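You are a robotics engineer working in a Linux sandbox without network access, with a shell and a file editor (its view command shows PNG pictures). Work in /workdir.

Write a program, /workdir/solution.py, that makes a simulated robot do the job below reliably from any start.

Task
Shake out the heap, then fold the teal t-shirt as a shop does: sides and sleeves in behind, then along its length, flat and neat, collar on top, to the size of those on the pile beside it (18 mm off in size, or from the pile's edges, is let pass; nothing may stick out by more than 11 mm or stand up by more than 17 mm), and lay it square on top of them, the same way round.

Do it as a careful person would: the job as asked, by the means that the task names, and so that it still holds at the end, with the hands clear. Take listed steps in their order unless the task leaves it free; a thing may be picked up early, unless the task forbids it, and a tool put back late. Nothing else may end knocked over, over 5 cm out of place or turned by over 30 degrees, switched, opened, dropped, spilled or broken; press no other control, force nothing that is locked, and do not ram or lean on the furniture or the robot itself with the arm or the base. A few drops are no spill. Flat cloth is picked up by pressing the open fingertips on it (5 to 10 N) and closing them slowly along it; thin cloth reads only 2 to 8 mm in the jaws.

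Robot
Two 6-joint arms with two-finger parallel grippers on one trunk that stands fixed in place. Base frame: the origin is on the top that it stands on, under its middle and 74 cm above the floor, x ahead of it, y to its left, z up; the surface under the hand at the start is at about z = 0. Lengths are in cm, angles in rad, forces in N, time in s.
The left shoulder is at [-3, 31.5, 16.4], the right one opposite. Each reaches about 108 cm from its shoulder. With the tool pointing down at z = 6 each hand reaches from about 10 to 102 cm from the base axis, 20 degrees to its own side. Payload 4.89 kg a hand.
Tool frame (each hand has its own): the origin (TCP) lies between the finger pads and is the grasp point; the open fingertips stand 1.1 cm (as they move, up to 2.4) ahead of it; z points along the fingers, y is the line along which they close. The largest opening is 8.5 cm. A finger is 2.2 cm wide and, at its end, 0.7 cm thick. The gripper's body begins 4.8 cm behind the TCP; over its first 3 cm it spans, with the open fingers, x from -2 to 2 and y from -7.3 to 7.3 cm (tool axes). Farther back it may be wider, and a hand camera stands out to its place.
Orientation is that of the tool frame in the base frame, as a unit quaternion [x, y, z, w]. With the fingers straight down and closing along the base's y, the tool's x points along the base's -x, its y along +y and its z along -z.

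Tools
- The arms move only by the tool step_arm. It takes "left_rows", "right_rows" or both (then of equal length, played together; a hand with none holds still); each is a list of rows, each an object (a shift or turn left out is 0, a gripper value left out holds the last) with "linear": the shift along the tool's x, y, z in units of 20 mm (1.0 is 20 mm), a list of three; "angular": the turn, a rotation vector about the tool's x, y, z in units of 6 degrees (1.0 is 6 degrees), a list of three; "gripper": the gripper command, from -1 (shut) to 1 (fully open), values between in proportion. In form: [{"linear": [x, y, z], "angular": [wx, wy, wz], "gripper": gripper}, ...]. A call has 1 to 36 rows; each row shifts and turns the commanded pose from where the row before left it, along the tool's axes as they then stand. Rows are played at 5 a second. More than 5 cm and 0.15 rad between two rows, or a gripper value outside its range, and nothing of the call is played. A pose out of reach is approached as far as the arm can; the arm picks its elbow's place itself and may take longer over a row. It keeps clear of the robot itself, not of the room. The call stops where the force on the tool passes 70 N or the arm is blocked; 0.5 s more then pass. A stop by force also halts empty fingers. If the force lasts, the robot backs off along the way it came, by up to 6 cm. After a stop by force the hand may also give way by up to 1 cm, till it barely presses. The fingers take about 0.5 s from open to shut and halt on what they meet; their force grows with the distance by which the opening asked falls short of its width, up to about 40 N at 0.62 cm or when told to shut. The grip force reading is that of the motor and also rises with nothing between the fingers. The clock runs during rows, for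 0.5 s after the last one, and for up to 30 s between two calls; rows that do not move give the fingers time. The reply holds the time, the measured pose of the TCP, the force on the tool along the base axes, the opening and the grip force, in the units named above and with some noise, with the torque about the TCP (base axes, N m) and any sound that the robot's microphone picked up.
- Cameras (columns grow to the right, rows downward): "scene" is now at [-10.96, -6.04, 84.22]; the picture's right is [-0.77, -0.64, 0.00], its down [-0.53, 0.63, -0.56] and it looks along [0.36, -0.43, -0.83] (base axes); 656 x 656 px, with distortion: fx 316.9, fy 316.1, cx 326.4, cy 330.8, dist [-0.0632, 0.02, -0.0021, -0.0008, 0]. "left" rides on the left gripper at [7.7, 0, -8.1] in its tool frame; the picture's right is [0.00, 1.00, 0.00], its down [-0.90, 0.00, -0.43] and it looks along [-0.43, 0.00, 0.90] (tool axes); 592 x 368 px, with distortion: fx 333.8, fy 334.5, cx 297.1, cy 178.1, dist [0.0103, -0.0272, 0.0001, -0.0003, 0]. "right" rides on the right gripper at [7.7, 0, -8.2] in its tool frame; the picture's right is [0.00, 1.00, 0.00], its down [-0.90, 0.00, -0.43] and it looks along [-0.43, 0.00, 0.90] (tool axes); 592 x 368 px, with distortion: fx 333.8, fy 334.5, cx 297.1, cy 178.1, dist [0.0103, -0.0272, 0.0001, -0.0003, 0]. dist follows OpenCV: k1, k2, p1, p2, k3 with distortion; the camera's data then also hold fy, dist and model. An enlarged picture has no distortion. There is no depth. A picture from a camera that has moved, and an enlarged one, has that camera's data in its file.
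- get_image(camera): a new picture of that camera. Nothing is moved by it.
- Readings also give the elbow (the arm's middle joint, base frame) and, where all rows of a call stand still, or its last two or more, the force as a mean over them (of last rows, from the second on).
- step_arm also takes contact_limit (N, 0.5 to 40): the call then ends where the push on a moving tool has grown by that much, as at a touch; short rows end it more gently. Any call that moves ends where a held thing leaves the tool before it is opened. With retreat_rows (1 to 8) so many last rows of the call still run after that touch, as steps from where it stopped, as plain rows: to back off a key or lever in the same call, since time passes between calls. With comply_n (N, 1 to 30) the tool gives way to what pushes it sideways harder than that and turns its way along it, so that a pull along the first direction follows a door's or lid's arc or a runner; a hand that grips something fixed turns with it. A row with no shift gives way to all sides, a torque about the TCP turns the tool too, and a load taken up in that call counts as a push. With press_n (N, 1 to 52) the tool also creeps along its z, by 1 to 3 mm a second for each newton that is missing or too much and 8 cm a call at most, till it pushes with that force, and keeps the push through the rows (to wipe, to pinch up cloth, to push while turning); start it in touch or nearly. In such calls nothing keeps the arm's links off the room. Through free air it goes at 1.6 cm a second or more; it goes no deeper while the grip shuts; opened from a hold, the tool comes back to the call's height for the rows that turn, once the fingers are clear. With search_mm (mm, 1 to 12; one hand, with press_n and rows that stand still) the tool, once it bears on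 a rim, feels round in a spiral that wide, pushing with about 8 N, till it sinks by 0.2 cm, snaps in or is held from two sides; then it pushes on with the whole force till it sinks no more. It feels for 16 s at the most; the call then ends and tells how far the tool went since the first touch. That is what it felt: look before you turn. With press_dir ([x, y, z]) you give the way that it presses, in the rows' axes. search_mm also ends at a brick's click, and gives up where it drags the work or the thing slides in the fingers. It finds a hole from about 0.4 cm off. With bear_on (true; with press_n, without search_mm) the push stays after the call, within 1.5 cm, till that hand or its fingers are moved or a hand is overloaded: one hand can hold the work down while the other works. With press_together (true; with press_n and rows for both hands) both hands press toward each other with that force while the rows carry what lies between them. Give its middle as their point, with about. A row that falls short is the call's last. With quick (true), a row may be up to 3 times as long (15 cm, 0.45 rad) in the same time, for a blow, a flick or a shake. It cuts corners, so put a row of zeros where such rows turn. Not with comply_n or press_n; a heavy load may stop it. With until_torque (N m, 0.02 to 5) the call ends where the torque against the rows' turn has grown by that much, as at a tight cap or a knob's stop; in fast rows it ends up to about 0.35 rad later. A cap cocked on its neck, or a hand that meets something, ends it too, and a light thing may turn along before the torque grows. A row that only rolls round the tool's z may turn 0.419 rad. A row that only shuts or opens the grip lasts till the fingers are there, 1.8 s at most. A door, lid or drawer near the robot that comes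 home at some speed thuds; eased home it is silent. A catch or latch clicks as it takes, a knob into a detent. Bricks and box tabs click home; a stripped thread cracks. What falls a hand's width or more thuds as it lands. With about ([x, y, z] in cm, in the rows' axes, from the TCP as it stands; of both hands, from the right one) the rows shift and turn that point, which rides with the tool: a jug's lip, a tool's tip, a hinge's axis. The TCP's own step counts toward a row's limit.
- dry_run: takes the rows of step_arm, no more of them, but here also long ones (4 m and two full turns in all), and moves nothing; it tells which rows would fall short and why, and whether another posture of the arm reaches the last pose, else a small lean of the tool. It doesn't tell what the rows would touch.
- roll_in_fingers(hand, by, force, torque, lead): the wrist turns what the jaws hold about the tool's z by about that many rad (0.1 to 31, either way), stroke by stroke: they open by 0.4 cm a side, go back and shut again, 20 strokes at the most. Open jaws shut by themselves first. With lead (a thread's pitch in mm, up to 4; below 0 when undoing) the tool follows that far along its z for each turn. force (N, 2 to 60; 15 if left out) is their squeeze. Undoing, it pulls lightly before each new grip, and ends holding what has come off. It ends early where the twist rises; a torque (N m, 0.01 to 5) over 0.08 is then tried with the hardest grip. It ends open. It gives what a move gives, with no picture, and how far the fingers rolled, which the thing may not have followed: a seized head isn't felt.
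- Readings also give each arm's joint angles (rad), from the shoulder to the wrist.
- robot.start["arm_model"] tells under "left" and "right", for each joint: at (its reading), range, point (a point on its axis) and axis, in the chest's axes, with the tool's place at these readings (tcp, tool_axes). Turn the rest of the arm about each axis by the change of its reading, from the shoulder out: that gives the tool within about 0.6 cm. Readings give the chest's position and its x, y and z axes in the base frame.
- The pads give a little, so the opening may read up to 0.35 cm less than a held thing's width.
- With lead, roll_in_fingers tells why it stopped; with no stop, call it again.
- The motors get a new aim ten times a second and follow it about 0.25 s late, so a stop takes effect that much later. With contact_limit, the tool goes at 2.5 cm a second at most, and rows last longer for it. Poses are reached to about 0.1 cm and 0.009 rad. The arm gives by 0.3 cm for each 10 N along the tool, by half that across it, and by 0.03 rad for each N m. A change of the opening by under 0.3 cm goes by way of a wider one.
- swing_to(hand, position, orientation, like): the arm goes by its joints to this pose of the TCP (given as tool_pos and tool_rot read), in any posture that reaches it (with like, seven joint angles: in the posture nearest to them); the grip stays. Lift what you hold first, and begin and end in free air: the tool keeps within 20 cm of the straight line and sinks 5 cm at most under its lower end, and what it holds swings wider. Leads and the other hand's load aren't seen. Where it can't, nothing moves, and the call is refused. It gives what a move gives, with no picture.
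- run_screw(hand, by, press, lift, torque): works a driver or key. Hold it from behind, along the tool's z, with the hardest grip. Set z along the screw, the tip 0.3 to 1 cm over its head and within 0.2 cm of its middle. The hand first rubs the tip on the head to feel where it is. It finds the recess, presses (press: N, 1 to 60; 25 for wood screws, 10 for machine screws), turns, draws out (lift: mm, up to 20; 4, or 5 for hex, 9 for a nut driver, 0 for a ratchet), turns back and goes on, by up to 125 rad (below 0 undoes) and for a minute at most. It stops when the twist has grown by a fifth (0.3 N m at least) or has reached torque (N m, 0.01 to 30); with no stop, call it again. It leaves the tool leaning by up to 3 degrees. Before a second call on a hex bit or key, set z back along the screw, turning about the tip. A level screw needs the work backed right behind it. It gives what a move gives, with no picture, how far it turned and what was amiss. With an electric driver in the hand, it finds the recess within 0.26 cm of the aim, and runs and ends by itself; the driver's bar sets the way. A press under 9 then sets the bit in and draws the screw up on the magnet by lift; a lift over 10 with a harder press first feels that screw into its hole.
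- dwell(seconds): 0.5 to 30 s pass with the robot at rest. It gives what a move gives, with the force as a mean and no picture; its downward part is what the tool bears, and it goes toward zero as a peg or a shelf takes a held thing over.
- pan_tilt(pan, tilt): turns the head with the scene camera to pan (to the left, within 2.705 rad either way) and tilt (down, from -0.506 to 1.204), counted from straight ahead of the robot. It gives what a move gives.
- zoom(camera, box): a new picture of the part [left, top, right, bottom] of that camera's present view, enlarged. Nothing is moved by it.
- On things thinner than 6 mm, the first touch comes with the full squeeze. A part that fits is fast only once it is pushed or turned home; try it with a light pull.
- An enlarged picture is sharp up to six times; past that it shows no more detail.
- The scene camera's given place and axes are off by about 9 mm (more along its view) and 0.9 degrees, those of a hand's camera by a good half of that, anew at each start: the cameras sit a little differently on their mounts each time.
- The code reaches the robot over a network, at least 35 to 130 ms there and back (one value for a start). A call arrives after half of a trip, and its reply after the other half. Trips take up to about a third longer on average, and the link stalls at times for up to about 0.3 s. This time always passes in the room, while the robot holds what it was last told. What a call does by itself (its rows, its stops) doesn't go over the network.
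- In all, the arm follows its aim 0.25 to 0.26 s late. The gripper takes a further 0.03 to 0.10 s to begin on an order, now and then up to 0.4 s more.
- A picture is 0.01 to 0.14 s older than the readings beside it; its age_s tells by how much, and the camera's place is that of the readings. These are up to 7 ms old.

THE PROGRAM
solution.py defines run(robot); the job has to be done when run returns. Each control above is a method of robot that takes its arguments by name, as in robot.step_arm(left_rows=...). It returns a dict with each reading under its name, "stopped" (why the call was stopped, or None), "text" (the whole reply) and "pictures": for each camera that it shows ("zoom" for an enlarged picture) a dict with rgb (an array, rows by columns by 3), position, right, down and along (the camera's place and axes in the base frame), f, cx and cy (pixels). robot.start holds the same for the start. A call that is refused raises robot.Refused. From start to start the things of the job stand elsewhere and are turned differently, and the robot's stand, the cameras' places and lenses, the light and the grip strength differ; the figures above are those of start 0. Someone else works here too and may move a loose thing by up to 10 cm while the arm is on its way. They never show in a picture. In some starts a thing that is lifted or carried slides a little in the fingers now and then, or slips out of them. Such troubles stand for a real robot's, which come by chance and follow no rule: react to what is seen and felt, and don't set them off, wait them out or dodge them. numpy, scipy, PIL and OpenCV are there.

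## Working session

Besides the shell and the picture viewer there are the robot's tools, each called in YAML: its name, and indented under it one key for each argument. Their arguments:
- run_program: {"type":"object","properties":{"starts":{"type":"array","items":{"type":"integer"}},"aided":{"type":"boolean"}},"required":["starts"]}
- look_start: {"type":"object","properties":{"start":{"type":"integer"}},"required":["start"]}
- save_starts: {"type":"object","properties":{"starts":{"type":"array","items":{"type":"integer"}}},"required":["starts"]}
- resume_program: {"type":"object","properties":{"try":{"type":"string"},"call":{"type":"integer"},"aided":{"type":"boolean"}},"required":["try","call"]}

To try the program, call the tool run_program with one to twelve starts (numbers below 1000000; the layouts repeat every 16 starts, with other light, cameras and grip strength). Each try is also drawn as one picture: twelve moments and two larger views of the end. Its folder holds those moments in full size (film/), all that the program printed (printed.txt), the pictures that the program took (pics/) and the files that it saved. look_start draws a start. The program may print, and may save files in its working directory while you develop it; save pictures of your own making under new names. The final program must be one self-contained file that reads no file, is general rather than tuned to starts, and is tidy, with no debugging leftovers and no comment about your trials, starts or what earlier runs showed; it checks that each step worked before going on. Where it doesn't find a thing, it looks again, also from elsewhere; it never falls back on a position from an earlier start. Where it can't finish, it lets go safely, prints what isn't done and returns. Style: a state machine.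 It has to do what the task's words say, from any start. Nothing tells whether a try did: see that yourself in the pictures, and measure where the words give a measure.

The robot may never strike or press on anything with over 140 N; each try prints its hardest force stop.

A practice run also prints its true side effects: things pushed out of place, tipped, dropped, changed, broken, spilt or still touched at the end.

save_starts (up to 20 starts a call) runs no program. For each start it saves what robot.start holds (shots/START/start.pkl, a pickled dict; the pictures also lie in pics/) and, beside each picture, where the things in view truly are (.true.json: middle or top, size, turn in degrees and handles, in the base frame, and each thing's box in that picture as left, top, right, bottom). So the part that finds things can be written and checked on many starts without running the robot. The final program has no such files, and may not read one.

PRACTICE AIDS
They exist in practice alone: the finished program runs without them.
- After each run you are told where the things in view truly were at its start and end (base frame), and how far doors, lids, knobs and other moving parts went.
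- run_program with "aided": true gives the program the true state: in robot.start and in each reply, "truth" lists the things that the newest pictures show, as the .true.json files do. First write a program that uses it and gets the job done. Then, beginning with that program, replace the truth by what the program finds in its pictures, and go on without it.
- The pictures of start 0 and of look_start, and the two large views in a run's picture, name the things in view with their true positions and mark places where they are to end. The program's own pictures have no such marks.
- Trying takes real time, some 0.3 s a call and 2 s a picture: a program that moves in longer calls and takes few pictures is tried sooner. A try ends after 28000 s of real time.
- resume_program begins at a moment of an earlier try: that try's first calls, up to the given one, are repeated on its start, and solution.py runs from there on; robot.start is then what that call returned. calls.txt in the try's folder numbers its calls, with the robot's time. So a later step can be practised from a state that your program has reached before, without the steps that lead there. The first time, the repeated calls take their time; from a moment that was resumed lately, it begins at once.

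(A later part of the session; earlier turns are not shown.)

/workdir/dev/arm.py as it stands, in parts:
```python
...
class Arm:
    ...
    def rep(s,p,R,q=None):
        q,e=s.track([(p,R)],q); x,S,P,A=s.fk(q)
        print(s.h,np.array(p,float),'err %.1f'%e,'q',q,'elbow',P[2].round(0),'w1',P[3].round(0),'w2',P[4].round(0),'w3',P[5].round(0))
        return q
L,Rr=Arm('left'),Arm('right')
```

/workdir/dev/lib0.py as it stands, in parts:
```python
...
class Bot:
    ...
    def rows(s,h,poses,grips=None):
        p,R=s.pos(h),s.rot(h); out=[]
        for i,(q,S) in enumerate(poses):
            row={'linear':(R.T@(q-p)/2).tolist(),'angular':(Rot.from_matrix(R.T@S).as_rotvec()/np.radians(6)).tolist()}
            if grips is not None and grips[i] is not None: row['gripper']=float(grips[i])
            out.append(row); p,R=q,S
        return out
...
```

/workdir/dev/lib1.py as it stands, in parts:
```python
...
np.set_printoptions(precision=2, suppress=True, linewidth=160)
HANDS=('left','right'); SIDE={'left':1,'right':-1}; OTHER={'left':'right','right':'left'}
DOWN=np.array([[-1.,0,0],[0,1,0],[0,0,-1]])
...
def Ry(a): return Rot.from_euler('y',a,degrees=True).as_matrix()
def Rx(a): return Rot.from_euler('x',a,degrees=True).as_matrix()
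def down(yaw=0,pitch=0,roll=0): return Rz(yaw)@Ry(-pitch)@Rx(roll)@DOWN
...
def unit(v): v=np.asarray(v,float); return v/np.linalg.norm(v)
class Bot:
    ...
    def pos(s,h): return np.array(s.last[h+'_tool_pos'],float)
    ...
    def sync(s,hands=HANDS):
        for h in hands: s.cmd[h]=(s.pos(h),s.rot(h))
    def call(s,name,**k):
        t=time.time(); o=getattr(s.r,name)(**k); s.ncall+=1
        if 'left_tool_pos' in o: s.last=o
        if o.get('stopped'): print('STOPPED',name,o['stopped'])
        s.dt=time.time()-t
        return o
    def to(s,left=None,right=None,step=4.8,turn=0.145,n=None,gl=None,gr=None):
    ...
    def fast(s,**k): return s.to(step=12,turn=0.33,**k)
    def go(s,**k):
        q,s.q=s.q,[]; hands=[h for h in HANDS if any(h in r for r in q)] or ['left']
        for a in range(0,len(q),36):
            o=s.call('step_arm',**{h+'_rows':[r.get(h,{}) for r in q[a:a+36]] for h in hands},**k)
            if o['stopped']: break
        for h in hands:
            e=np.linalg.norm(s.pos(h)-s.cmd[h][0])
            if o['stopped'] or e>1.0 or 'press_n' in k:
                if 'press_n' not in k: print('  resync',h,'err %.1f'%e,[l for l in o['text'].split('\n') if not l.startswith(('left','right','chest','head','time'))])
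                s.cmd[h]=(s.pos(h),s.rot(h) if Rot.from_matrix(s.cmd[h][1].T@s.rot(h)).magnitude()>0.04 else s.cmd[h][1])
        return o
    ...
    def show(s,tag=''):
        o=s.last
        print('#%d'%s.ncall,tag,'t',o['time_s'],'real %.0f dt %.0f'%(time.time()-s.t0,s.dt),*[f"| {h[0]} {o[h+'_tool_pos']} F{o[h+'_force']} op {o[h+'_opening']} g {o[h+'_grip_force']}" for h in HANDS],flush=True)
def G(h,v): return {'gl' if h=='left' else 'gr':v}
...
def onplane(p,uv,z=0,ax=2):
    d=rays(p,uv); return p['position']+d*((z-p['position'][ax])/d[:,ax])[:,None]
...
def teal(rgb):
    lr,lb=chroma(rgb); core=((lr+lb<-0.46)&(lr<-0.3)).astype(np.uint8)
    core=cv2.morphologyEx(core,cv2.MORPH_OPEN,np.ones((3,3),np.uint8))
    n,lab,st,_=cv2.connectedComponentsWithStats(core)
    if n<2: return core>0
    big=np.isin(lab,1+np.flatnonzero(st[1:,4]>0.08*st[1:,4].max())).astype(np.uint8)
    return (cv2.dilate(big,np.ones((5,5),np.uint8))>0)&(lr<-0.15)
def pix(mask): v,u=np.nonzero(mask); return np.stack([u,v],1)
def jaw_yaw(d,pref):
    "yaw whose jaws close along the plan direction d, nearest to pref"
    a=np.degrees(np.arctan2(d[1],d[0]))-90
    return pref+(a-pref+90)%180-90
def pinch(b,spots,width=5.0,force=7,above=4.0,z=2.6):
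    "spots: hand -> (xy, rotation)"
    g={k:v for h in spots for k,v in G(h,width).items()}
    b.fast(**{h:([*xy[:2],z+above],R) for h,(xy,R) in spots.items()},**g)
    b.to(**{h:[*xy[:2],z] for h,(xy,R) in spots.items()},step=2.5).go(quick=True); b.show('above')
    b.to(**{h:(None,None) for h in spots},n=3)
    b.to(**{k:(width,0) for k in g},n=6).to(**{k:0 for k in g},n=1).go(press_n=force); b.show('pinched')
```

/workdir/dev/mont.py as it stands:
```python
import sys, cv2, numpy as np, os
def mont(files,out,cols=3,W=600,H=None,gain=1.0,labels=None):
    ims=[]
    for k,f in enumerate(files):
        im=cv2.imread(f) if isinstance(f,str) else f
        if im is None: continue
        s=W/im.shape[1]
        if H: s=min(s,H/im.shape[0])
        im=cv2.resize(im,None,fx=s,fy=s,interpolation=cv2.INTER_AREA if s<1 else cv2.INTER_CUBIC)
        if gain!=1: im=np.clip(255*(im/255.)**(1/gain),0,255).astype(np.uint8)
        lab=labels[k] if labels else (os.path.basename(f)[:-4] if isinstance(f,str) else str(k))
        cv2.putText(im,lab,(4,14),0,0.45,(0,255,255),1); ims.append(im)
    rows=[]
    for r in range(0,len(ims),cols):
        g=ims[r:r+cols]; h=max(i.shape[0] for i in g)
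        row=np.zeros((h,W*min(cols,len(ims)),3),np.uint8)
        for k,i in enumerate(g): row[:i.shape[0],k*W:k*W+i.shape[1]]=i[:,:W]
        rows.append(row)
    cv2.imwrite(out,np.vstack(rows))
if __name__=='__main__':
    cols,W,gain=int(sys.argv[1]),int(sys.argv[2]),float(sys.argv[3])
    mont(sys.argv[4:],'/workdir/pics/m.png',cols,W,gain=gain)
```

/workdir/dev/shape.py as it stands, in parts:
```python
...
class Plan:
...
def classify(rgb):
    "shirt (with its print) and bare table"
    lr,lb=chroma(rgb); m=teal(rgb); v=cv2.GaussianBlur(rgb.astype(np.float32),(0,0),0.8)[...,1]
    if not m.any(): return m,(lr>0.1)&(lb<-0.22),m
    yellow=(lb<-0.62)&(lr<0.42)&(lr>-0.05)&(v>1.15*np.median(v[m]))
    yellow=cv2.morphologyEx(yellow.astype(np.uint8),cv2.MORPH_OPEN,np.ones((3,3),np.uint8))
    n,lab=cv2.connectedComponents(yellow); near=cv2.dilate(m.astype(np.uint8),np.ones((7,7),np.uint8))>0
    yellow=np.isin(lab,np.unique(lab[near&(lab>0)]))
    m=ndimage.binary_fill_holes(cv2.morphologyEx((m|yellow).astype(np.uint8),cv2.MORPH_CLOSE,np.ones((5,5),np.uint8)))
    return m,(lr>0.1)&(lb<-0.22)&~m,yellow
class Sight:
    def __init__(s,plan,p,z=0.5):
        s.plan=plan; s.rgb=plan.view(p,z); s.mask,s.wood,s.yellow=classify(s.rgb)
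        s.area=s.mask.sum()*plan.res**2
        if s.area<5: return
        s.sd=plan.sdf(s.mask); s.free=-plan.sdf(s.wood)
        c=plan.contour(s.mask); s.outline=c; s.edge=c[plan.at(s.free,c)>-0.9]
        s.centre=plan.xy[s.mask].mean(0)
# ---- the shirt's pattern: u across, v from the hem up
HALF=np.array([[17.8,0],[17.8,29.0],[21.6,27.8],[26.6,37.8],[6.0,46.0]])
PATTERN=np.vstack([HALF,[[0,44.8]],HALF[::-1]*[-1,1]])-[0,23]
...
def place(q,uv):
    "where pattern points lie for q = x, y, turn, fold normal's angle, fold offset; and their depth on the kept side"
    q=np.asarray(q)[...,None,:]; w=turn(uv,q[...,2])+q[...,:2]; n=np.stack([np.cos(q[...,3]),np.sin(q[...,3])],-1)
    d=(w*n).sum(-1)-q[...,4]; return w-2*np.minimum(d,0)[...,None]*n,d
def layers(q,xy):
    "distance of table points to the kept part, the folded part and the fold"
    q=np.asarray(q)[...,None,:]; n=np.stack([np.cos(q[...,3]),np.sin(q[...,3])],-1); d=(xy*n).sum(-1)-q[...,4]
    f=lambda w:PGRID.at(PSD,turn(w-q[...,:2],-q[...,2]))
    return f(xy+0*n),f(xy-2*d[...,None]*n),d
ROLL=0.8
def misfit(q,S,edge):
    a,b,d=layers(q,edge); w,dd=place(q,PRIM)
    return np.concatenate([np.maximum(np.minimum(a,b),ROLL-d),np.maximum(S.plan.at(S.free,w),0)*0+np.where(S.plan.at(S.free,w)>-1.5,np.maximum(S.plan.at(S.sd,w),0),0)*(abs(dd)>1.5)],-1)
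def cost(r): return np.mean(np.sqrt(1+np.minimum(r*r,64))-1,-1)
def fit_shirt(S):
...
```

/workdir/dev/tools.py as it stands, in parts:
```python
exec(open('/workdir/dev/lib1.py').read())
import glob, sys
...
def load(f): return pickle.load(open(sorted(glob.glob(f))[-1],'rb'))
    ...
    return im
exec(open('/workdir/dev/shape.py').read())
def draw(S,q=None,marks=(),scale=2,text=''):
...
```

View /workdir/pics/m.png

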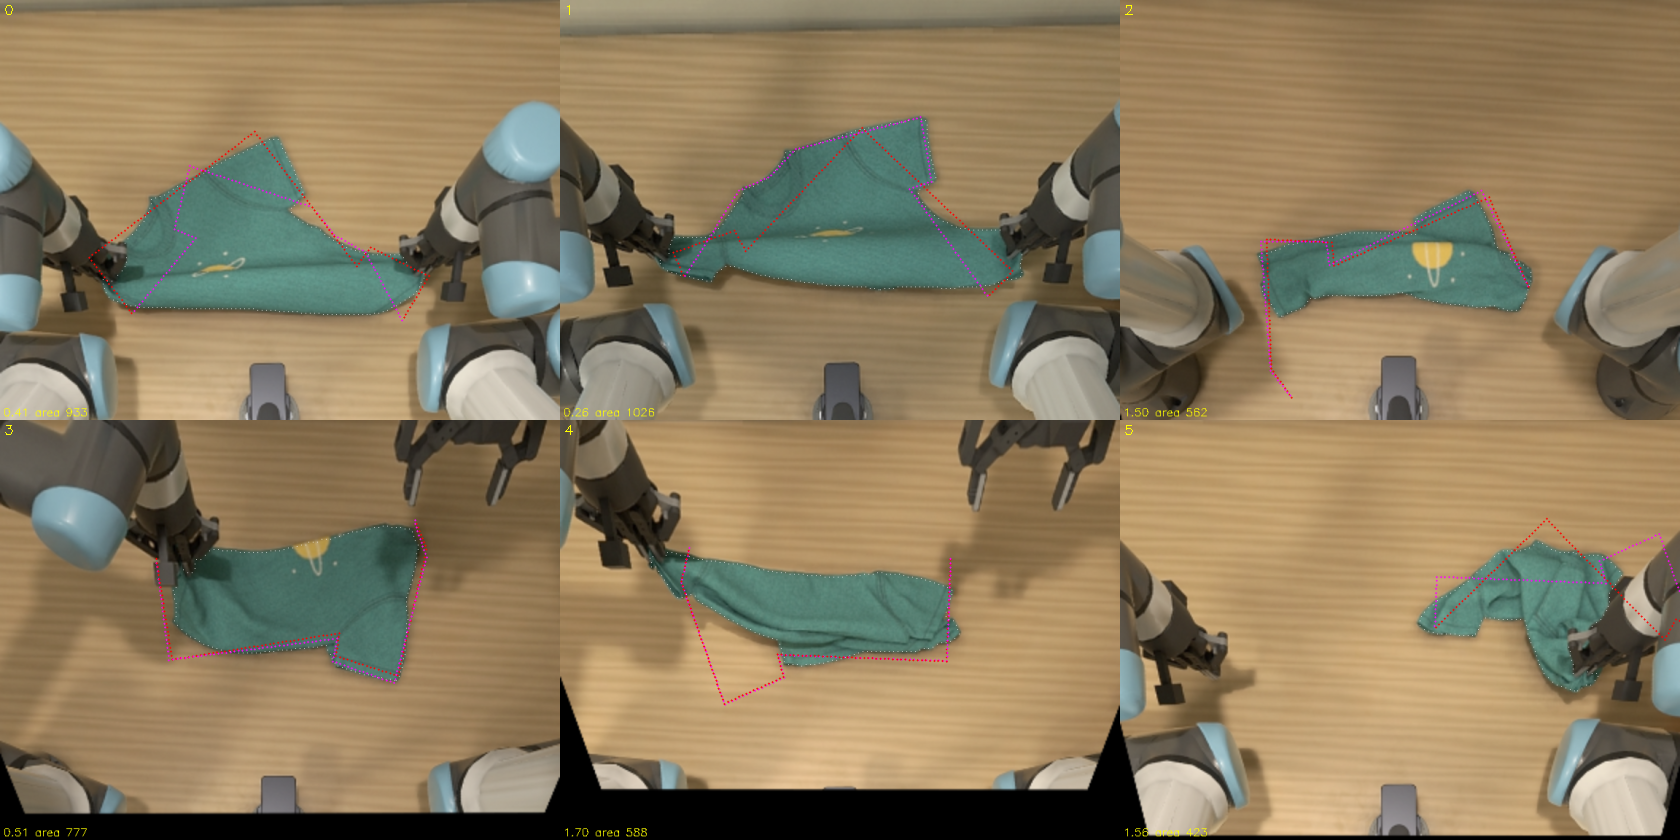

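```bash
cd /workdir; python3 - <<'EOF'
import re
s=open('dev/lib1.py').read()
s=s.replace("HANDS=('left','right'); SIDE","LOG=None\ndef log(*a):\n    global LOG\n    if LOG is None: LOG=open('log.txt','w')\n    print(*a,file=LOG,flush=True)\nHANDS=('left','right'); SIDE")
s=s.replace("print('STOPPED',name,o['stopped'])","log('STOPPED',name,o['stopped'])")
s=s.replace("""                if 'press_n' not in k: print('  resync',h,'err %.1f'%e,[l for l in o['text'].split('\\n') if not l.startswith(('left','right','chest','head','time'))])""",
"""                if 'press_n' not in k: log('  resync',h,'err %.1f'%e,[l for l in o['text'].split('\\n') if not l.startswith(('left_','right_','chest','head','time','left joints allow','right joints allow'))])""")
s=s.replace("""        print('#%d'%s.ncall,tag,'t',o['time_s'],'real %.0f dt %.0f'%(time.time()-s.t0,s.dt),*[f"| {h[0]} {o[h+'_tool_pos']} F{o[h+'_force']} op {o[h+'_opening']} g {o[h+'_grip_force']}" for h in HANDS],flush=True)""",
"""        f=lambda v:' '.join('%.1f'%x for x in v)
        log('#%d'%s.ncall,tag,'t',o['time_s'],'r%.0f'%(time.time()-s.t0),*[f"| {f(o[h+'_tool_pos'])} F {f(o[h+'_force'])} o{o[h+'_opening']} g{o[h+'_grip_force']:.0f}" for h in HANDS])""")
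s=s[:s.index('def pinch(')]
open('dev/lib1.py','w').write(s)
s=open('dev/shape.py').read()
s=s.replace("""    return np.concatenate([np.maximum(np.minimum(a,b),ROLL-d),np.maximum(S.plan.at(S.free,w),0)*0+np.where(S.plan.at(S.free,w)>-1.5,np.maximum(S.plan.at(S.sd,w),0),0)*(abs(dd)>1.5)],-1)""",
"""    out=np.where(S.plan.at(S.free,w)>-1.5,np.maximum(S.plan.at(S.sd,w),0),0)*(abs(dd)>1.5)
    parts=[np.maximum(np.minimum(a,b),ROLL-d),out]
    if S.planet is not None:
        far=np.linalg.norm(place(q,PLANET)[0]-S.planet,axis=-1); parts.append(np.repeat(np.maximum(far-4.5,0),len(edge)//8,-1))
    return np.concatenate(parts,-1)""")
s=s.replace("ROLL=0.8","ROLL=0.8; PLANET=np.array([[0,7.0]])")
s=s.replace("        s.centre=plan.xy[s.mask].mean(0)","        s.centre=plan.xy[s.mask].mean(0); s.planet=plan.xy[s.yellow].mean(0) if s.yellow.sum()*plan.res**2>1.5 else None")
open('dev/shape.py','w').write(s)
EOF
cat > dev/unfold.py <<'EOF'
TABLE=Plan(2,70,-48,48,0.25)
PARK={h:(np.array([44,SIDE[h]*40,42.]),down(0)) for h in HANDS}
def GG(hs,v): return {k:x for h in hs for k,x in G(h,v).items()}
def park(b): b.fast(**PARK).go(quick=True)
def overview(b,name):
    return Sight(TABLE,b.pic('scene',name,box=[130,150,530,480]))
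def aim(b,h,S,xy):
    "the shift that brings the outline near xy onto what the hand's camera sees"
    plan=Plan(xy[0]-13,xy[0]+13,xy[1]-13,xy[1]+13,0.15); N=Sight(plan,b.pic(h,'aim'),0.5)
    pts=S.edge[np.linalg.norm(S.edge-xy,axis=1)<7.5]
    if N.area<5 or len(pts)<10: return np.zeros(2)
    D=Plan(-4,4.01,-4,4.01,0.2).xy.reshape(-1,2); P=pts[::2]+D[:,None]
    c=np.minimum(abs(plan.at(N.sd,P)),1.2).mean(1)+0.01*np.linalg.norm(D,axis=1)
    log('  aim',h,D[c.argmin()],'%.2f'%c.min()); return D[c.argmin()]
def pinch(b,spots,S=None,width=5.0,force=7,z=2.7):
    "spots: hand -> (xy, yaw)"
    b.fast(**{h:([*xy,16],down(a)) for h,(xy,a) in spots.items()},**GG(spots,8.5)).go(quick=True)
    at={h:xy+(aim(b,h,S,xy) if S is not None else 0) for h,(xy,a) in spots.items()}
    b.to(**{h:[*at[h],6] for h in spots},**GG(spots,width)).to(**{h:[*at[h],z] for h in spots},step=2).go(); b.show('above')
    b.to(**{h:(None,None) for h in spots},n=2)
    b.to(**GG(spots,(width,1.2)),n=4).to(**GG(spots,0),n=1).go(press_n=force); b.show('pinched')
    b.to(**{h:b.cmd[h][0]+[0,0,1.0] for h in spots},**GG(spots,0)).to(**GG(spots,0),n=1).go(); b.show('shut')
def let_go(b,hs,away):
    b.to(**GG(hs,5.5),n=2).to(**{h:b.cmd[h][0]+np.r_[away[h],7] for h in hs}).fast(**{h:b.cmd[h][0]+[0,0,14] for h in hs})
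def shake(b,hs,amp=14,times=2):
    p={h:b.cmd[h][0].copy() for h in hs}
    for k in range(times):
        b.to(**{h:p[h]-[0,0,amp] for h in hs},step=15).to(n=1).to(**p,step=15).to(n=1)
def lift_one(b,h,xy,out,S,z=2.7):
    s=SIDE[h]; yaw=jaw_yaw(out,0)
    pinch(b,{h:(xy,yaw)},S,5.5,z=z)
    b.to(**{h:b.cmd[h][0]+[0,0,9]}).fast(**{h:([38,-s*6,74],Rx(-55*s)@DOWN)})
    shake(b,[h]); b.to(n=1).go(quick=True); b.show('hang')
    pic=b.pic('scene','hang',box=[150,0,510,400]); P=onplane(pic,pix(teal(pic['rgb'])),38,0); L=float(np.clip(74-P[:,2].min(),25,64)); log('length %.1f'%L)
    b.fast(**{h:([36,-s*(L/2+3),L+1],Rx(-35*s)@DOWN)})
    b.to(**{h:([36,s*L/2,4],down(0))},step=9,turn=0.3); let_go(b,[h],{h:[0,s*1.5]})
    b.fast(**PARK).go(quick=True); b.show('laid')
def lift_two(b,A,B,S,span,drop,way):
    "A, B: (xy, outward direction)"
    if A[0][1]<B[0][1]: A,B=B,A
    line=A[0]-B[0]; rot=90-np.degrees(np.arctan2(line[1],line[0])); spots={}; hold={}
    for h,(xy,out) in (('left',A),('right',B)):
        y=jaw_yaw(out,-SIDE[h]*45-rot); spots[h]=(xy,y); hold[h]=90*round((y+rot)/90)
    log('pair',spots,hold,'span %.1f drop %.1f way %d'%(span,drop,way))
    pinch(b,spots,S)
    H=min(drop+14,60)
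    def both(x,w,z,pitch=0): return {h:([x,SIDE[h]*w/2,z],Ry(-pitch)@down(hold[h])) for h in HANDS}
    b.to(**{h:b.cmd[h][0]+[0,0,9] for h in HANDS}).fast(**both(36,span-7,H)).go(quick=True); b.show('up')
    b.to(**both(36,span+5,H),step=0.5).go(contact_limit=2.5); b.sync(); b.show('taut')
    w=b.pos('left')[1]-b.pos('right')[1]-1.0; log('width %.1f'%w)
    b.to(**both(36,w,H)); shake(b,HANDS,12); b.to(n=1).go(quick=True); b.show('shaken')
    b.pic('scene','spread',box=[130,20,530,420])
    if way>0: x1=min(15+drop,57); x0=x1-drop-3; p0,p1=-25,10
    else: x1=max(54-drop,11); x0=x1+drop+3; p0,p1=15,0
    b.to(**both(x0,w,drop+2,p0),step=8,turn=0.3).to(n=1).to(**both(x1,w,3.4,p1),step=6,turn=0.3).go(quick=True); b.show('down')
    b.pic('scene','down',box=[130,150,530,480])
    let_go(b,HANDS,{h:[way*1.0,SIDE[h]*1.0] for h in HANDS}); b.fast(**PARK).go(quick=True); b.show('laid')
def tip_of(S,d):
    t=S.outline@d; tip=S.outline[t>t.max()-0.4].mean(0); P=S.plan.xy[S.mask]
    out=unit(tip-P[np.linalg.norm(P-tip,axis=1)<6].mean(0)); return tip-1.3*out,out
def handles():
    cuff=unit(HALF[2]-HALF[3]); axis=unit(HALF[3]-HALF[4]); H={}
    for name,m in (('L',np.array([-1,1])),('R',np.array([1,1]))):
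        H['hem'+name]=((HALF[0]+[-1.9,-23])*m,np.array([0,-1.]))
        H['side'+name]=((HALF[0]+[0,-21])*m,np.array([1.,0])*m)
        H['cuff'+name]=((HALF[3]+2.0*cuff-[0,23])*m,axis*m)
    return H
HANDLES=handles()
PAIRS=[('hemL','hemR'),('cuffL','cuffR'),('sideL','cuffL'),('sideR','cuffR')]
def handle(S,q,name):
    "where a handle lies and its outward direction, or None if it is covered or not on the outline"
    uv,out=HANDLES[name]; w,d=place(q,np.array([uv,uv-1.0*out,uv-4*out])); o=unit(w[0]-w[1])
    a,c,_=layers(q,w[[0,2]]); other=c if d[0]>0 else a
    at_fold=abs(d[0])<7
    if not at_fold and other.min()<0.5: return None
    if at_fold:
        n=np.array([np.cos(q[3]),np.sin(q[3])]); t=np.array([-n[1],n[0]]); t*=np.sign(t@(w[0]-S.centre))
        xy,o=tip_of(S,t); return (xy,o) if np.linalg.norm(xy-w[0])<9 else None
    near=S.outline[np.linalg.norm(S.outline-w[0],axis=1)<6.5]
    if len(near)<8: return None
    corner=place(q,PATTERN[np.linalg.norm(PATTERN-uv,axis=1).argmin()][None])[0][0]
    bis=unit(o+unit(corner-w[0])); seen=near[(near@bis).argmax()]
    return w[0]+seen-corner-1.3*o,o
def unfold(b,first):
    singles=0; last=None
    for turn_ in range(7):
        if first is not None:
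            h,xy,out=first; first=None; lift_one(b,h,xy,out,None,3.2); singles=1; last=h; continue
        S=overview(b,'over'); c,q=fit_shirt(S)[0]; flat=place(q,PATTERN)[1].min()>-1.5
        log('FIT %.2f'%c,q,'area %d'%S.area,'flat',flat,'planet',S.planet is not None)
        if c<0.12 and flat and S.planet is None and last=='hem': return S,q
        pick=None
        if c<0.55:
            for pair in PAIRS:
                got=[handle(S,q,n) for n in pair]
                if all(g is not None for g in got): pick=pair; break
        if pick:
            u,v=(HANDLES[n][0] for n in pick); t=unit(v-u); drop=abs((PATTERN-u)@[-t[1],t[0]]).max()-2.5
            way=1; span=np.linalg.norm(v-u)-(0 if pick[0]=='hemL' else 5)
            if pick[0]=='hemL':
                mid=(got[0][0]+got[1][0])/2; A,B=sorted([g[0] for g in got],key=lambda p:-p[1]); t=unit(A-B)
                way=-1 if (S.centre-mid)@[t[1],-t[0]]>0 else 1
                if S.planet is not None: way=-way
            log('PICK',pick); lift_two(b,*got,S,span,drop,way); singles=0; last='hem' if pick[0]=='hemL' else None
        elif singles>=2:
            A,B=tip_of(S,np.array([0,1.])),tip_of(S,np.array([0,-1.]))
            lift_two(b,A,B,S,np.linalg.norm(A[0]-B[0])-1,34,1); singles=0; last=None
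        else:
            h=OTHER[last] if last in HANDS else 'left'
            lift_one(b,h,*tip_of(S,np.array([0,SIDE[h]*1.])),S); singles+=1; last=h
    return None,None
EOF
cat > dev/e5.py <<'EOF'
def run(robot):
    b=Bot(robot); T=robot.start['truth'][0]; c=np.array(T['centre'])
    var={33.9:0,32.1:1,33.8:2,37.4:3}[round(c[0],1)]
    b.call('pan_tilt',pan=0,tilt=1.1); park(b); b.show('parked'); b.pic('scene','start')
    k=np.array(T['corners'][{0:0,1:2,2:3,3:1}[var]]); d=unit((k-c)[:2])
    S,q=unfold(b,('right',k[:2]-1.5*d,d)); b.show('end')
    for h in HANDS:
        for yaw in (0,90,-90):
            b.fast(**{h:([35,0,50],down(yaw,-22))}).go(quick=True); b.pic(h,f'cal_{h}_{yaw}')
        park(b)
    b.fast(left=([35,25,20],down(-130,60))).go(quick=True); b.pic('left','mast')
    print('done',b.last['time_s'])
EOF
cat dev/lib1.py dev/shape.py dev/unfold.py dev/e5.py > solution.py
python3 - <<'EOF'
exec(open('/workdir/dev/tools.py').read()); exec(open('/workdir/dev/unfold.py').read())
for f in ['start3/11_flat','start5/11_flat','start9/07_laid']:
    S=Sight(TABLE,load(f'runs/006_{f}.pkl')); c,q=fit_shirt(S)[0]; print(f,'%.2f'%c,q,{n:handle(S,q,n) for n in HANDLES})
exec(open('/workdir/dev/arm.py').read())
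for p,R in [([44,40,42],down(0)),([38,-6,74],Rx(-55)@DOWN),([36,-33,61],Rx(-35)@DOWN),([36,30,4],down(0)),([12,25,42],down(0,-25)),([12,16,46],Ry(25)@down(-90)),([11,16,3.4],down(-90)),([57,25,3.4],down(0,10)),([57,16,46],Ry(-15)@down(-90)),([36,25,55],down(0)),([36,16,58],down(-90))]: L.rep(p,R)
EOF
```

```text
start3/11_flat 0.41 [20.19  4.46  2.22 -0.03 17.42] {'hemL': (array([46.07,  1.23]), array([0.8 , 0.61])), 'sideL': (array([45.87,  0.32]), array([ 0.61, -0.8 ])), 'cuffL': (array([ 24.77, -22.28]), array([ 0.86, -0.52])), 'hemR': (array([24.12, 27.95]), array([0.8 , 0.61])), 'sideR': (array([23.2, 28. ]), array([-0.61,  0.8 ])), 'cuffR': None}
start5/11_flat 0.26 [20.95 -1.    0.81 -0.06 22.57] {'hemL': (array([ 26.59, -29.85]), array([-0.1 , -0.99])), 'sideL': (array([ 26.59, -29.85]), array([-0.1 , -0.99])), 'cuffL': (array([ 49.2 , -13.57]), array([ 0.25, -0.97])), 'hemR': None, 'sideR': None, 'cuffR': (array([27.22, 29.58]), array([-0.21,  0.98]))}
start9/07_laid 0.47 [ 51.93  -1.54   3.3   -3.   -50.85] {'hemL': None, 'sideL': None, 'cuffL': None, 'hemR': None, 'sideR': None, 'cuffR': None}
left [44. 40. 42.] err 0.0 q [-0.31 -0.3   1.63  1.33  1.57 -0.31] elbow [-6. 38. 57.] w1 [31. 49. 66.] w2 [34. 37. 66.] w3 [44. 40. 56.]
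left [38. -6. 74.] err 0.0 q [0.4  0.02 0.89 1.42 0.72 0.64] elbow [ 6. 41. 59.] w1 [35. 29. 83.] w2 [30. 17. 83.] w3 [38.  6. 82.]
left [ 36. -33.  61.] err 6.9 q [0.91 0.81 0.03 1.25 1.21 1.02] elbow [24. 17. 46.] w1 [42. -6. 72.] w2 [ 32. -14.  72.] w3 [ 37. -26.  67.]
left [36. 30.  4.] err 0.0 q [-0.05 -0.13  2.58  2.46  1.57 -0.05] elbow [ 1. 41. 59.] w1 [25. 42. 28.] w2 [26. 30. 28.] w3 [36. 30. 18.]
left [12. 25. 42.] err 0.0 q [ 0.2  -0.63  1.74  0.69  1.49  0.18] elbow [-19.  46.  51.] w1 [16. 39. 68.] w2 [13. 27. 68.] w3 [18. 25. 55.]
left [12. 16. 46.] err 0.0 q [ 0.56 -0.42  1.56  0.76  1.34 -1.05] elbow [-9. 51. 55.] w1 [21. 32. 72.] w2 [14. 21. 72.] w3 [18. 16. 59.]
left [11.  16.   3.4] err 0.0 q [ 0.85 -0.32  2.73  2.41  1.57 -0.72] elbow [-3. 52. 57.] w1 [14. 32. 28.] w2 [ 4. 24. 28.] w3 [11. 16. 18.]
left [57.  25.   3.4] err 0.0 q [0.08 0.34 2.14 2.66 1.58 0.07] elbow [20. 40. 56.] w1 [44. 38. 26.] w2 [43. 26. 26.] w3 [55. 25. 17.]
left [57. 16. 46.] err 0.0 q [ 0.26  0.05  1.32  1.62  1.64 -1.31] elbow [ 8. 41. 59.] w1 [45. 31. 67.] w2 [41. 19. 67.] w3 [53. 16. 60.]
left [36. 25. 55.] err 0.0 q [ 0.12 -0.26  1.24  0.98  1.57  0.12] elbow [-5. 43. 57.] w1 [28. 39. 79.] w2 [26. 26. 79.] w3 [36. 25. 69.]
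left [36. 16. 58.] err 0.0 q [ 0.37 -0.09  1.02  0.93  1.57 -1.2 ] elbow [ 2. 43. 59.] w1 [31. 31. 82.] w2 [27. 20. 82.] w3 [36. 16. 72.]
```

```bash
cd /workdir; python3 - <<'EOF'
s=open('dev/unfold.py').read()
s=s.replace("""    b.fast(**{h:([36,-s*(L/2+3),L+1],Rx(-35*s)@DOWN)})
    b.to(**{h:([36,s*L/2,4],down(0))},step=9,turn=0.3)""","""    y0=min(L/2+3,27)
    b.fast(**{h:([34,-s*y0,L+1],Rx(-55*s)@DOWN)})
    b.to(**{h:([36,s*(L+3-y0),4],down(0))},step=9,turn=0.3)""")
s=s.replace("for turn_ in range(7)","for turn_ in range(6)")
open('dev/unfold.py','w').write(s)
EOF
cat dev/lib1.py dev/shape.py dev/unfold.py dev/e5.py > solution.py
cat > dev/mock.py <<'EOF'
# dry check of a program against a kinematic stand-in that replays saved pictures
import sys, os, pickle, glob, numpy as np
from scipy.spatial.transform import Rotation as Rot
class Mock:
    class Refused(Exception): pass
    def __init__(s,start,pics,truth=None):
        s.start=dict(start); s.o={k:v for k,v in start.items() if k not in('pictures','arm_model')}; s.pics=pics
        if truth: s.start['truth']=truth
        s.P={h:(np.array(start[h+'_tool_pos']),Rot.from_quat(start[h+'_tool_rot']).as_matrix()) for h in('left','right')}; s.trace=[]
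    def out(s):
        for h,(p,R) in s.P.items(): s.o[h+'_tool_pos']=p.round(2).tolist(); s.o[h+'_tool_rot']=Rot.from_matrix(R).as_quat().tolist()
        return dict(s.o,pictures={})
    def step_arm(s,left_rows=None,right_rows=None,quick=False,**k):
        n=len(left_rows or right_rows); assert 1<=n<=36
        for i in range(n):
            for h,rows in(('left',left_rows),('right',right_rows)):
                if not rows: continue
                assert len(rows)==n; r=rows[i]; l=np.array(r.get('linear',[0,0,0]))*2; a=np.array(r.get('angular',[0,0,0]))*np.radians(6)
                assert np.linalg.norm(l)<=5*(3 if quick else 1)+1e-6 and np.linalg.norm(a)<=.15*(3 if quick else 1)+1e-6,(l,a,quick)
                if 'gripper' in r: assert -1<=r['gripper']<=1; s.o[h+'_opening']=max(0.4,(r['gripper']+1)*4.25); s.o[h+'_grip_force']=25
                p,R=s.P[h]; s.P[h]=(p+R@l,R@Rot.from_rotvec(a).as_matrix())
            s.trace.append(dict(s.P))
        s.o['time_s']=round(s.o['time_s']+n*.2+.7,1); return s.out()
    def pan_tilt(s,**k): return s.out()
    dwell=pan_tilt
    def get_image(s,camera): return dict(s.out(),pictures={camera:s.pics(camera,None)})
    def zoom(s,camera,box): return dict(s.out(),pictures={'zoom':s.pics(camera,box)})
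EOF
mkdir -p /tmp/mk && cd /tmp/mk && python3 - <<'EOF'
exec(open('/workdir/dev/mock.py').read()); import json
exec(open('/workdir/solution.py').read())
L=lambda f:pickle.load(open('/workdir/runs/'+f+'.pkl','rb'))
seq=iter(['006_start13/11_flat','006_start13/07_laid']+['006_start5/11_flat','006_start3/11_flat']*9)
def pics(c,box):
    if c!='scene': return L('006_start5/08_tip')
    return L('006_start5/06_hang') if not box or box[1]<100 else L(next(seq))
m=Mock(pickle.load(open('/workdir/shots/3/start.pkl','rb')),pics,json.load(open('/workdir/shots/3/pics/000_scene.true.json'))['things'])
run(m); os.system('grep -E "FIT|PICK|pair" log.txt')
EOF
```

```text
FIT 1.56 [ 26.02 -28.6    2.34  -0.42  35.54] area 423 flat False planet False
FIT 1.70 [ 49.21   3.87  -0.04   3.1  -49.01] area 588 flat False planet False
pair {'left': (array([47.3 , 31.08]), np.float64(-18.860437623159584)), 'right': (array([ 35.99, -19.13]), np.float64(-16.36995732786565))} {'left': 0, 'right': 0} span 50.5 drop 34.0 way 1
FIT 0.41 [20.19  4.46  2.22 -0.03 17.42] area 933 flat False planet False
PICK ('hemL', 'hemR')
pair {'left': (array([24.12, 27.95]), np.float64(-52.7408570182607)), 'right': (array([46.07,  1.23]), np.float64(127.25914298173902))} {'left': -90, 'right': 90} span 31.8 drop 43.5 way 1
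FIT 0.41 [20.19  4.46  2.22 -0.03 17.42] area 933 flat False planet False
PICK ('hemL', 'hemR')
pair {'left': (array([24.12, 27.95]), np.float64(-52.7408570182607)), 'right': (array([46.07,  1.23]), np.float64(127.25914298173902))} {'left': -90, 'right': 90} span 31.8 drop 43.5 way 1
FIT 0.41 [20.19  4.46  2.22 -0.03 17.42] area 933 flat False planet False
PICK ('hemL', 'hemR')
pair {'left': (array([24.12, 27.95]), np.float64(-52.7408570182607)), 'right': (array([46.07,  1.23]), np.float64(127.25914298173902))} {'left': -90, 'right': 90} span 31.8 drop 43.5 way 1
done 134.2
```

```bash
cd /workdir; python3 - <<'EOF'
s=open('dev/shape.py').read()
s=s.replace("""    m=ndimage.binary_fill_holes(cv2.morphologyEx((m|yellow).astype(np.uint8),cv2.MORPH_CLOSE,np.ones((5,5),np.uint8)))
""","""    bright=v>1.2*np.median(v[m])
    m=ndimage.binary_fill_holes(cv2.morphologyEx((m|yellow).astype(np.uint8),cv2.MORPH_CLOSE,np.ones((5,5),np.uint8)))
    yellow|=(cv2.erode(m.astype(np.uint8),np.ones((7,7),np.uint8))>0)&bright&(lr>-0.2)
""")
open('dev/shape.py','w').write(s)
exec(open('/workdir/dev/tools.py').read()); exec(open('/workdir/dev/unfold.py').read())
for f in ['start3/11_flat','start5/11_flat','start9/07_laid']:
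    S=Sight(TABLE,load(f'runs/006_{f}.pkl')); F=fit_shirt(S); c,q=F[0]; print(f,[round(float(c),2) for c,_ in F[:4]],q,S.planet,S.yellow.sum()/16,place(q,PLANET)[0],[n for n in HANDLES if handle(S,q,n)])
EOF
cat dev/lib1.py dev/shape.py dev/unfold.py dev/e5.py > solution.py
```

```text
start3/11_flat [0.5, 0.51, 0.74, 0.84] [20.56  4.52  5.7  -0.04 17.15] [26.23  9.62] 4.625 [[24.4  10.37]] ['hemL', 'sideL', 'cuffL', 'hemR', 'sideR', 'cuffR']
start5/11_flat [0.26, 0.26, 0.69, 0.72] [20.95 -1.    0.81 -0.06 22.57] None 1.0625 [[29.8   2.91]] ['hemL', 'sideL', 'cuffL', 'cuffR']
start9/07_laid [0.47, 0.87, 0.87, 1.16] [ 51.83  -1.63   3.29  -3.   -50.85] [49.11 -5.94] 17.125 [[52.21 -8.65]] []
```

run_program:
  starts: [3,5,9,13]
  aided: true

```text
start 3: the program ran to its end; ended at 171 s after 91 calls; force stops 0; side effects: none; picture: runs/007_start3/film.png
truly, at the start (base frame, cm): teal t-shirt middle [33.9, -27.8, 3.5]; folded orange t-shirt middle [23.4, -63.7, 3.1], turned -96.0 degrees; folded grey t-shirt middle [24.3, -65.1, 1.0], turned -98.0 degrees
truly, at the end (base frame, cm): teal t-shirt middle [38.6, 0.4, 0.5]
done 170.7

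start 5: the program ran to its end; ended at 166 s after 81 calls; force stops 0; side effects: none; picture: runs/007_start5/film.png
truly, at the start (base frame, cm): teal t-shirt middle [32.1, -26.9, 3.5]
truly, at the end (base frame, cm): teal t-shirt middle [44.7, 1.1, 1.0]
done 165.5

start 9: the program ran to its end; ended at 155 s after 81 calls; force stops 0; side effects: none; picture: runs/007_start9/film.png
truly, at the start (base frame, cm): teal t-shirt middle [33.8, -27.5, 3.5]; folded orange t-shirt middle [22.6, -64.8, 3.1], turned -85.0 degrees; folded grey t-shirt middle [24.0, -65.1, 1.0], turned -87.0 degrees
truly, at the end (base frame, cm): teal t-shirt middle [42.4, -3.1, 0.8]
done 155.1

start 13: the program ran to its end; ended at 171 s after 91 calls; force stops 0; side effects: none; picture: runs/007_start13/film.png
truly, at the start (base frame, cm): teal t-shirt middle [37.4, -28.4, 3.5]
truly, at the end (base frame, cm): teal t-shirt middle [32.9, 0.9, 0.4]
done 171.4
```

```bash
cd /workdir; for d in runs/007*; do echo $d; grep -E "FIT|PICK|STOP|resync|width|length" $d/log.txt | cut -c1-220; done
cat > dev/overs.py <<'EOF'
exec(open('/workdir/dev/tools.py').read()); exec(open('/workdir/dev/unfold.py').read())
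ims=[];labs=[]; dirs=sorted(glob.glob(sys.argv[1])); N=max(len(glob.glob(d+'/*_over.pkl')) for d in dirs)
for d in dirs:
    fs=sorted(glob.glob(d+'/*_over.pkl'))
    for k in range(N):
        if k>=len(fs): ims.append(np.zeros((272,384,3),np.uint8)); labs.append(''); continue
        S=Sight(TABLE,load(fs[k])); c,q=fit_shirt(S)[0]; ims.append(draw(S,q if c<0.8 else None,text='%.2f'%c)); labs.append(d.split('_')[-1]+' '+os.path.basename(fs[k])[:2])
mont(ims,'/workdir/pics/m.png',N,min(480,1950//N),labels=labs)
EOF
python3 dev/overs.py 'runs/007*'
```

```text
runs/007_start13
length 56.1
FIT 1.65 [ 47.04  -8.2    3.45  -2.83 -42.24] area 544 flat False planet False
length 61.7
FIT 1.47 [ 47.71   8.61   3.04  -3.23 -46.89] area 691 flat False planet False
STOPPED step_arm stopped in row 12 (left hand): the force on the tool changed by as much as was asked; the commanded pose now lies on the row's line, as far along as the tool got
  resync left err 0.6 ["stopped in row 12 (left hand): the force on the tool changed by as much as was asked; the commanded pose now lies on the row's line, as far along as the tool got"]
  resync right err 0.4 ["stopped in row 12 (left hand): the force on the tool changed by as much as was asked; the commanded pose now lies on the row's line, as far along as the tool got"]
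width 55.3
FIT 0.07 [ 49.1   -0.01   0.95  -3.12 -53.24] area 1087 flat False planet False
PICK ('cuffL', 'cuffR')
STOPPED step_arm stopped in row 12 (right hand): the force on the tool changed by as much as was asked; the commanded pose now lies on the row's line, as far along as the tool got
  resync left err 0.9 ["stopped in row 12 (right hand): the force on the tool changed by as much as was asked; the commanded pose now lies on the row's line, as far along as the tool got"]
  resync right err 0.6 ["stopped in row 12 (right hand): the force on the tool changed by as much as was asked; the commanded pose now lies on the row's line, as far along as the tool got"]
width 49.2
FIT 0.10 [ 41.89  -0.57   4.66   3.08 -54.27] area 1321 flat False planet False
PICK ('hemL', 'hemR')
STOPPED step_arm stopped in row 11 (left hand): the force on the tool changed by as much as was asked; the commanded pose now lies on the row's line, as far along as the tool got
  resync left err 1.6 ["stopped in row 11 (left hand): the force on the tool changed by as much as was asked; the commanded pose now lies on the row's line, as far along as the tool got"]
  resync right err 1.6 ["stopped in row 11 (left hand): the force on the tool changed by as much as was asked; the commanded pose now lies on the row's line, as far along as the tool got"]
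width 32.7
FIT 0.15 [ 31.51   1.4    4.72  -1.42 -17.41] area 1726 flat False planet False
PICK ('sideR', 'cuffR')
  resync left err 11.1 ['left hand out of reach, approached as far as the arm can: row 1 (row 1: the arm would meet the other arm; short by 1.1 cm and 0.0 rad)']
  resync right err 10.0 ['left hand out of reach, approached as far as the arm can: row 1 (row 1: the arm would meet the other arm; short by 1.1 cm and 0.0 rad)']
width 33.6
runs/007_start3
STOPPED step_arm stopped in row 12 (right hand): the held thing left the tool; the commanded pose is now the measured one
  resync right err 13.1 ['stopped in row 12 (right hand): the held thing left the tool; the commanded pose is now the measured one']
length 64.0
FIT 2.23 [ 55.96  17.08   5.44  -2.17 -45.99] area 388 flat False planet True
length 49.8
FIT 1.09 [ 46.78   4.86   1.52  -3.14 -47.44] area 691 flat False planet True
STOPPED step_arm stopped in row 12 (left hand): the force on the tool changed by as much as was asked; the commanded pose now lies on the row's line, as far along as the tool got
  resync left err 0.8 ["stopped in row 12 (left hand): the force on the tool changed by as much as was asked; the commanded pose now lies on the row's line, as far along as the tool got"]
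  resync right err 0.9 ["stopped in row 12 (left hand): the force on the tool changed by as much as was asked; the commanded pose now lies on the row's line, as far along as the tool got"]
width 45.2
FIT 0.35 [ 47.84   6.51   0.95   3.18 -52.5 ] area 1030 flat False planet False
PICK ('cuffL', 'cuffR')
STOPPED step_arm stopped in row 7 (left hand): the force on the tool changed by as much as was asked; the commanded pose now lies on the row's line, as far along as the tool got
  resync left err 3.5 ["stopped in row 7 (left hand): the force on the tool changed by as much as was asked; the commanded pose now lies on the row's line, as far along as the tool got"]
  resync right err 3.3 ["stopped in row 7 (left hand): the force on the tool changed by as much as was asked; the commanded pose now lies on the row's line, as far along as the tool got"]
width 43.7
FIT 0.37 [ 42.1    4.2    4.63   3.14 -51.71] area 1127 flat False planet False
PICK ('hemL', 'hemR')
STOPPED step_arm stopped in row 11 (left hand): the force on the tool changed by as much as was asked; the commanded pose now lies on the row's line, as far along as the tool got
  resync left err 1.8 ["stopped in row 11 (left hand): the force on the tool changed by as much as was asked; the commanded pose now lies on the row's line, as far along as the tool got"]
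  resync right err 1.6 ["stopped in row 11 (left hand): the force on the tool changed by as much as was asked; the commanded pose now lies on the row's line, as far along as the tool got"]
width 32.4
FIT 0.10 [ 31.46   1.64   4.73   1.43 -13.95] area 1691 flat False planet True
PICK ('sideL', 'cuffL')
STOPPED step_arm stopped in row 9 (left hand): the arm was blocked (arm near the other arm); the commanded pose is now the measured one
  resync left err 3.6 ['right hand out of reach, approached as far as the arm can: row 9 (row 9: the arm would meet the other arm; short by 1.6 cm and 0.0 rad)', 'stops so far: 1', 'stopped in row 9 (left hand): the arm 
  resync right err 8.8 ['right hand out of reach, approached as far as the arm can: row 9 (row 9: the arm would meet the other arm; short by 1.6 cm and 0.0 rad)', 'stops so far: 1', 'stopped in row 9 (left hand): the arm
  resync right err 1.6 ['stops so far: 1']
width 34.0
runs/007_start5
length 54.5
FIT 0.79 [27.49 -4.55  2.49  0.17 25.62] area 780 flat False planet False
length 57.6
FIT 0.82 [22.91  8.82  1.46 -0.07 22.79] area 791 flat False planet False
STOPPED step_arm stopped in row 12 (right hand): the force on the tool changed by as much as was asked; the commanded pose now lies on the row's line, as far along as the tool got
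  resync left err 1.1 ["stopped in row 12 (right hand): the force on the tool changed by as much as was asked; the commanded pose now lies on the row's line, as far along as the tool got"]
  resync right err 1.1 ["stopped in row 12 (right hand): the force on the tool changed by as much as was asked; the commanded pose now lies on the row's line, as far along as the tool got"]
width 51.5
FIT 0.57 [ 53.3   -0.65   0.96  -3.08 -53.38] area 886 flat False planet False
  resync left err 1.1 []
length 55.0
  resync left err 1.0 []
FIT 1.01 [ 45.56   5.79   0.01  -3.13 -45.66] area 718 flat False planet True
length 56.0
FIT 0.89 [24.8  -6.23 -0.08 -0.09 25.36] area 720 flat False planet False
STOPPED step_arm stopped in row 11 (right hand): the force on the tool changed by as much as was asked; the commanded pose now lies on the row's line, as far along as the tool got
  resync left err 1.5 ["stopped in row 11 (right hand): the force on the tool changed by as much as was asked; the commanded pose now lies on the row's line, as far along as the tool got"]
  resync right err 1.4 ["stopped in row 11 (right hand): the force on the tool changed by as much as was asked; the commanded pose now lies on the row's line, as far along as the tool got"]
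width 50.3
runs/007_start9
  resync right err 1.1 []
length 39.5
  resync right err 1.2 []
FIT 1.22 [28.93  4.91  2.83 -0.36 24.99] area 671 flat False planet False
length 51.6
FIT 0.87 [ 47.05   4.51   3.19  -3.1  -47.21] area 689 flat False planet True
STOPPED step_arm stopped in row 12 (left hand): the force on the tool changed by as much as was asked; the commanded pose now lies on the row's line, as far along as the tool got
  resync left err 1.1 ["stopped in row 12 (left hand): the force on the tool changed by as much as was asked; the commanded pose now lies on the row's line, as far along as the tool got"]
  resync right err 1.1 ["stopped in row 12 (left hand): the force on the tool changed by as much as was asked; the commanded pose now lies on the row's line, as far along as the tool got"]
width 45.0
FIT 0.09 [ 54.     0.92   3.06   3.08 -54.1 ] area 853 flat False planet True
length 51.8
FIT 0.50 [ 46.83   3.99   3.06  -3.22 -46.53] area 768 flat False planet True
length 56.2
FIT 1.16 [ 48.52  -4.91   3.14  -3.14 -48.51] area 656 flat False planet False
width 51.1
```

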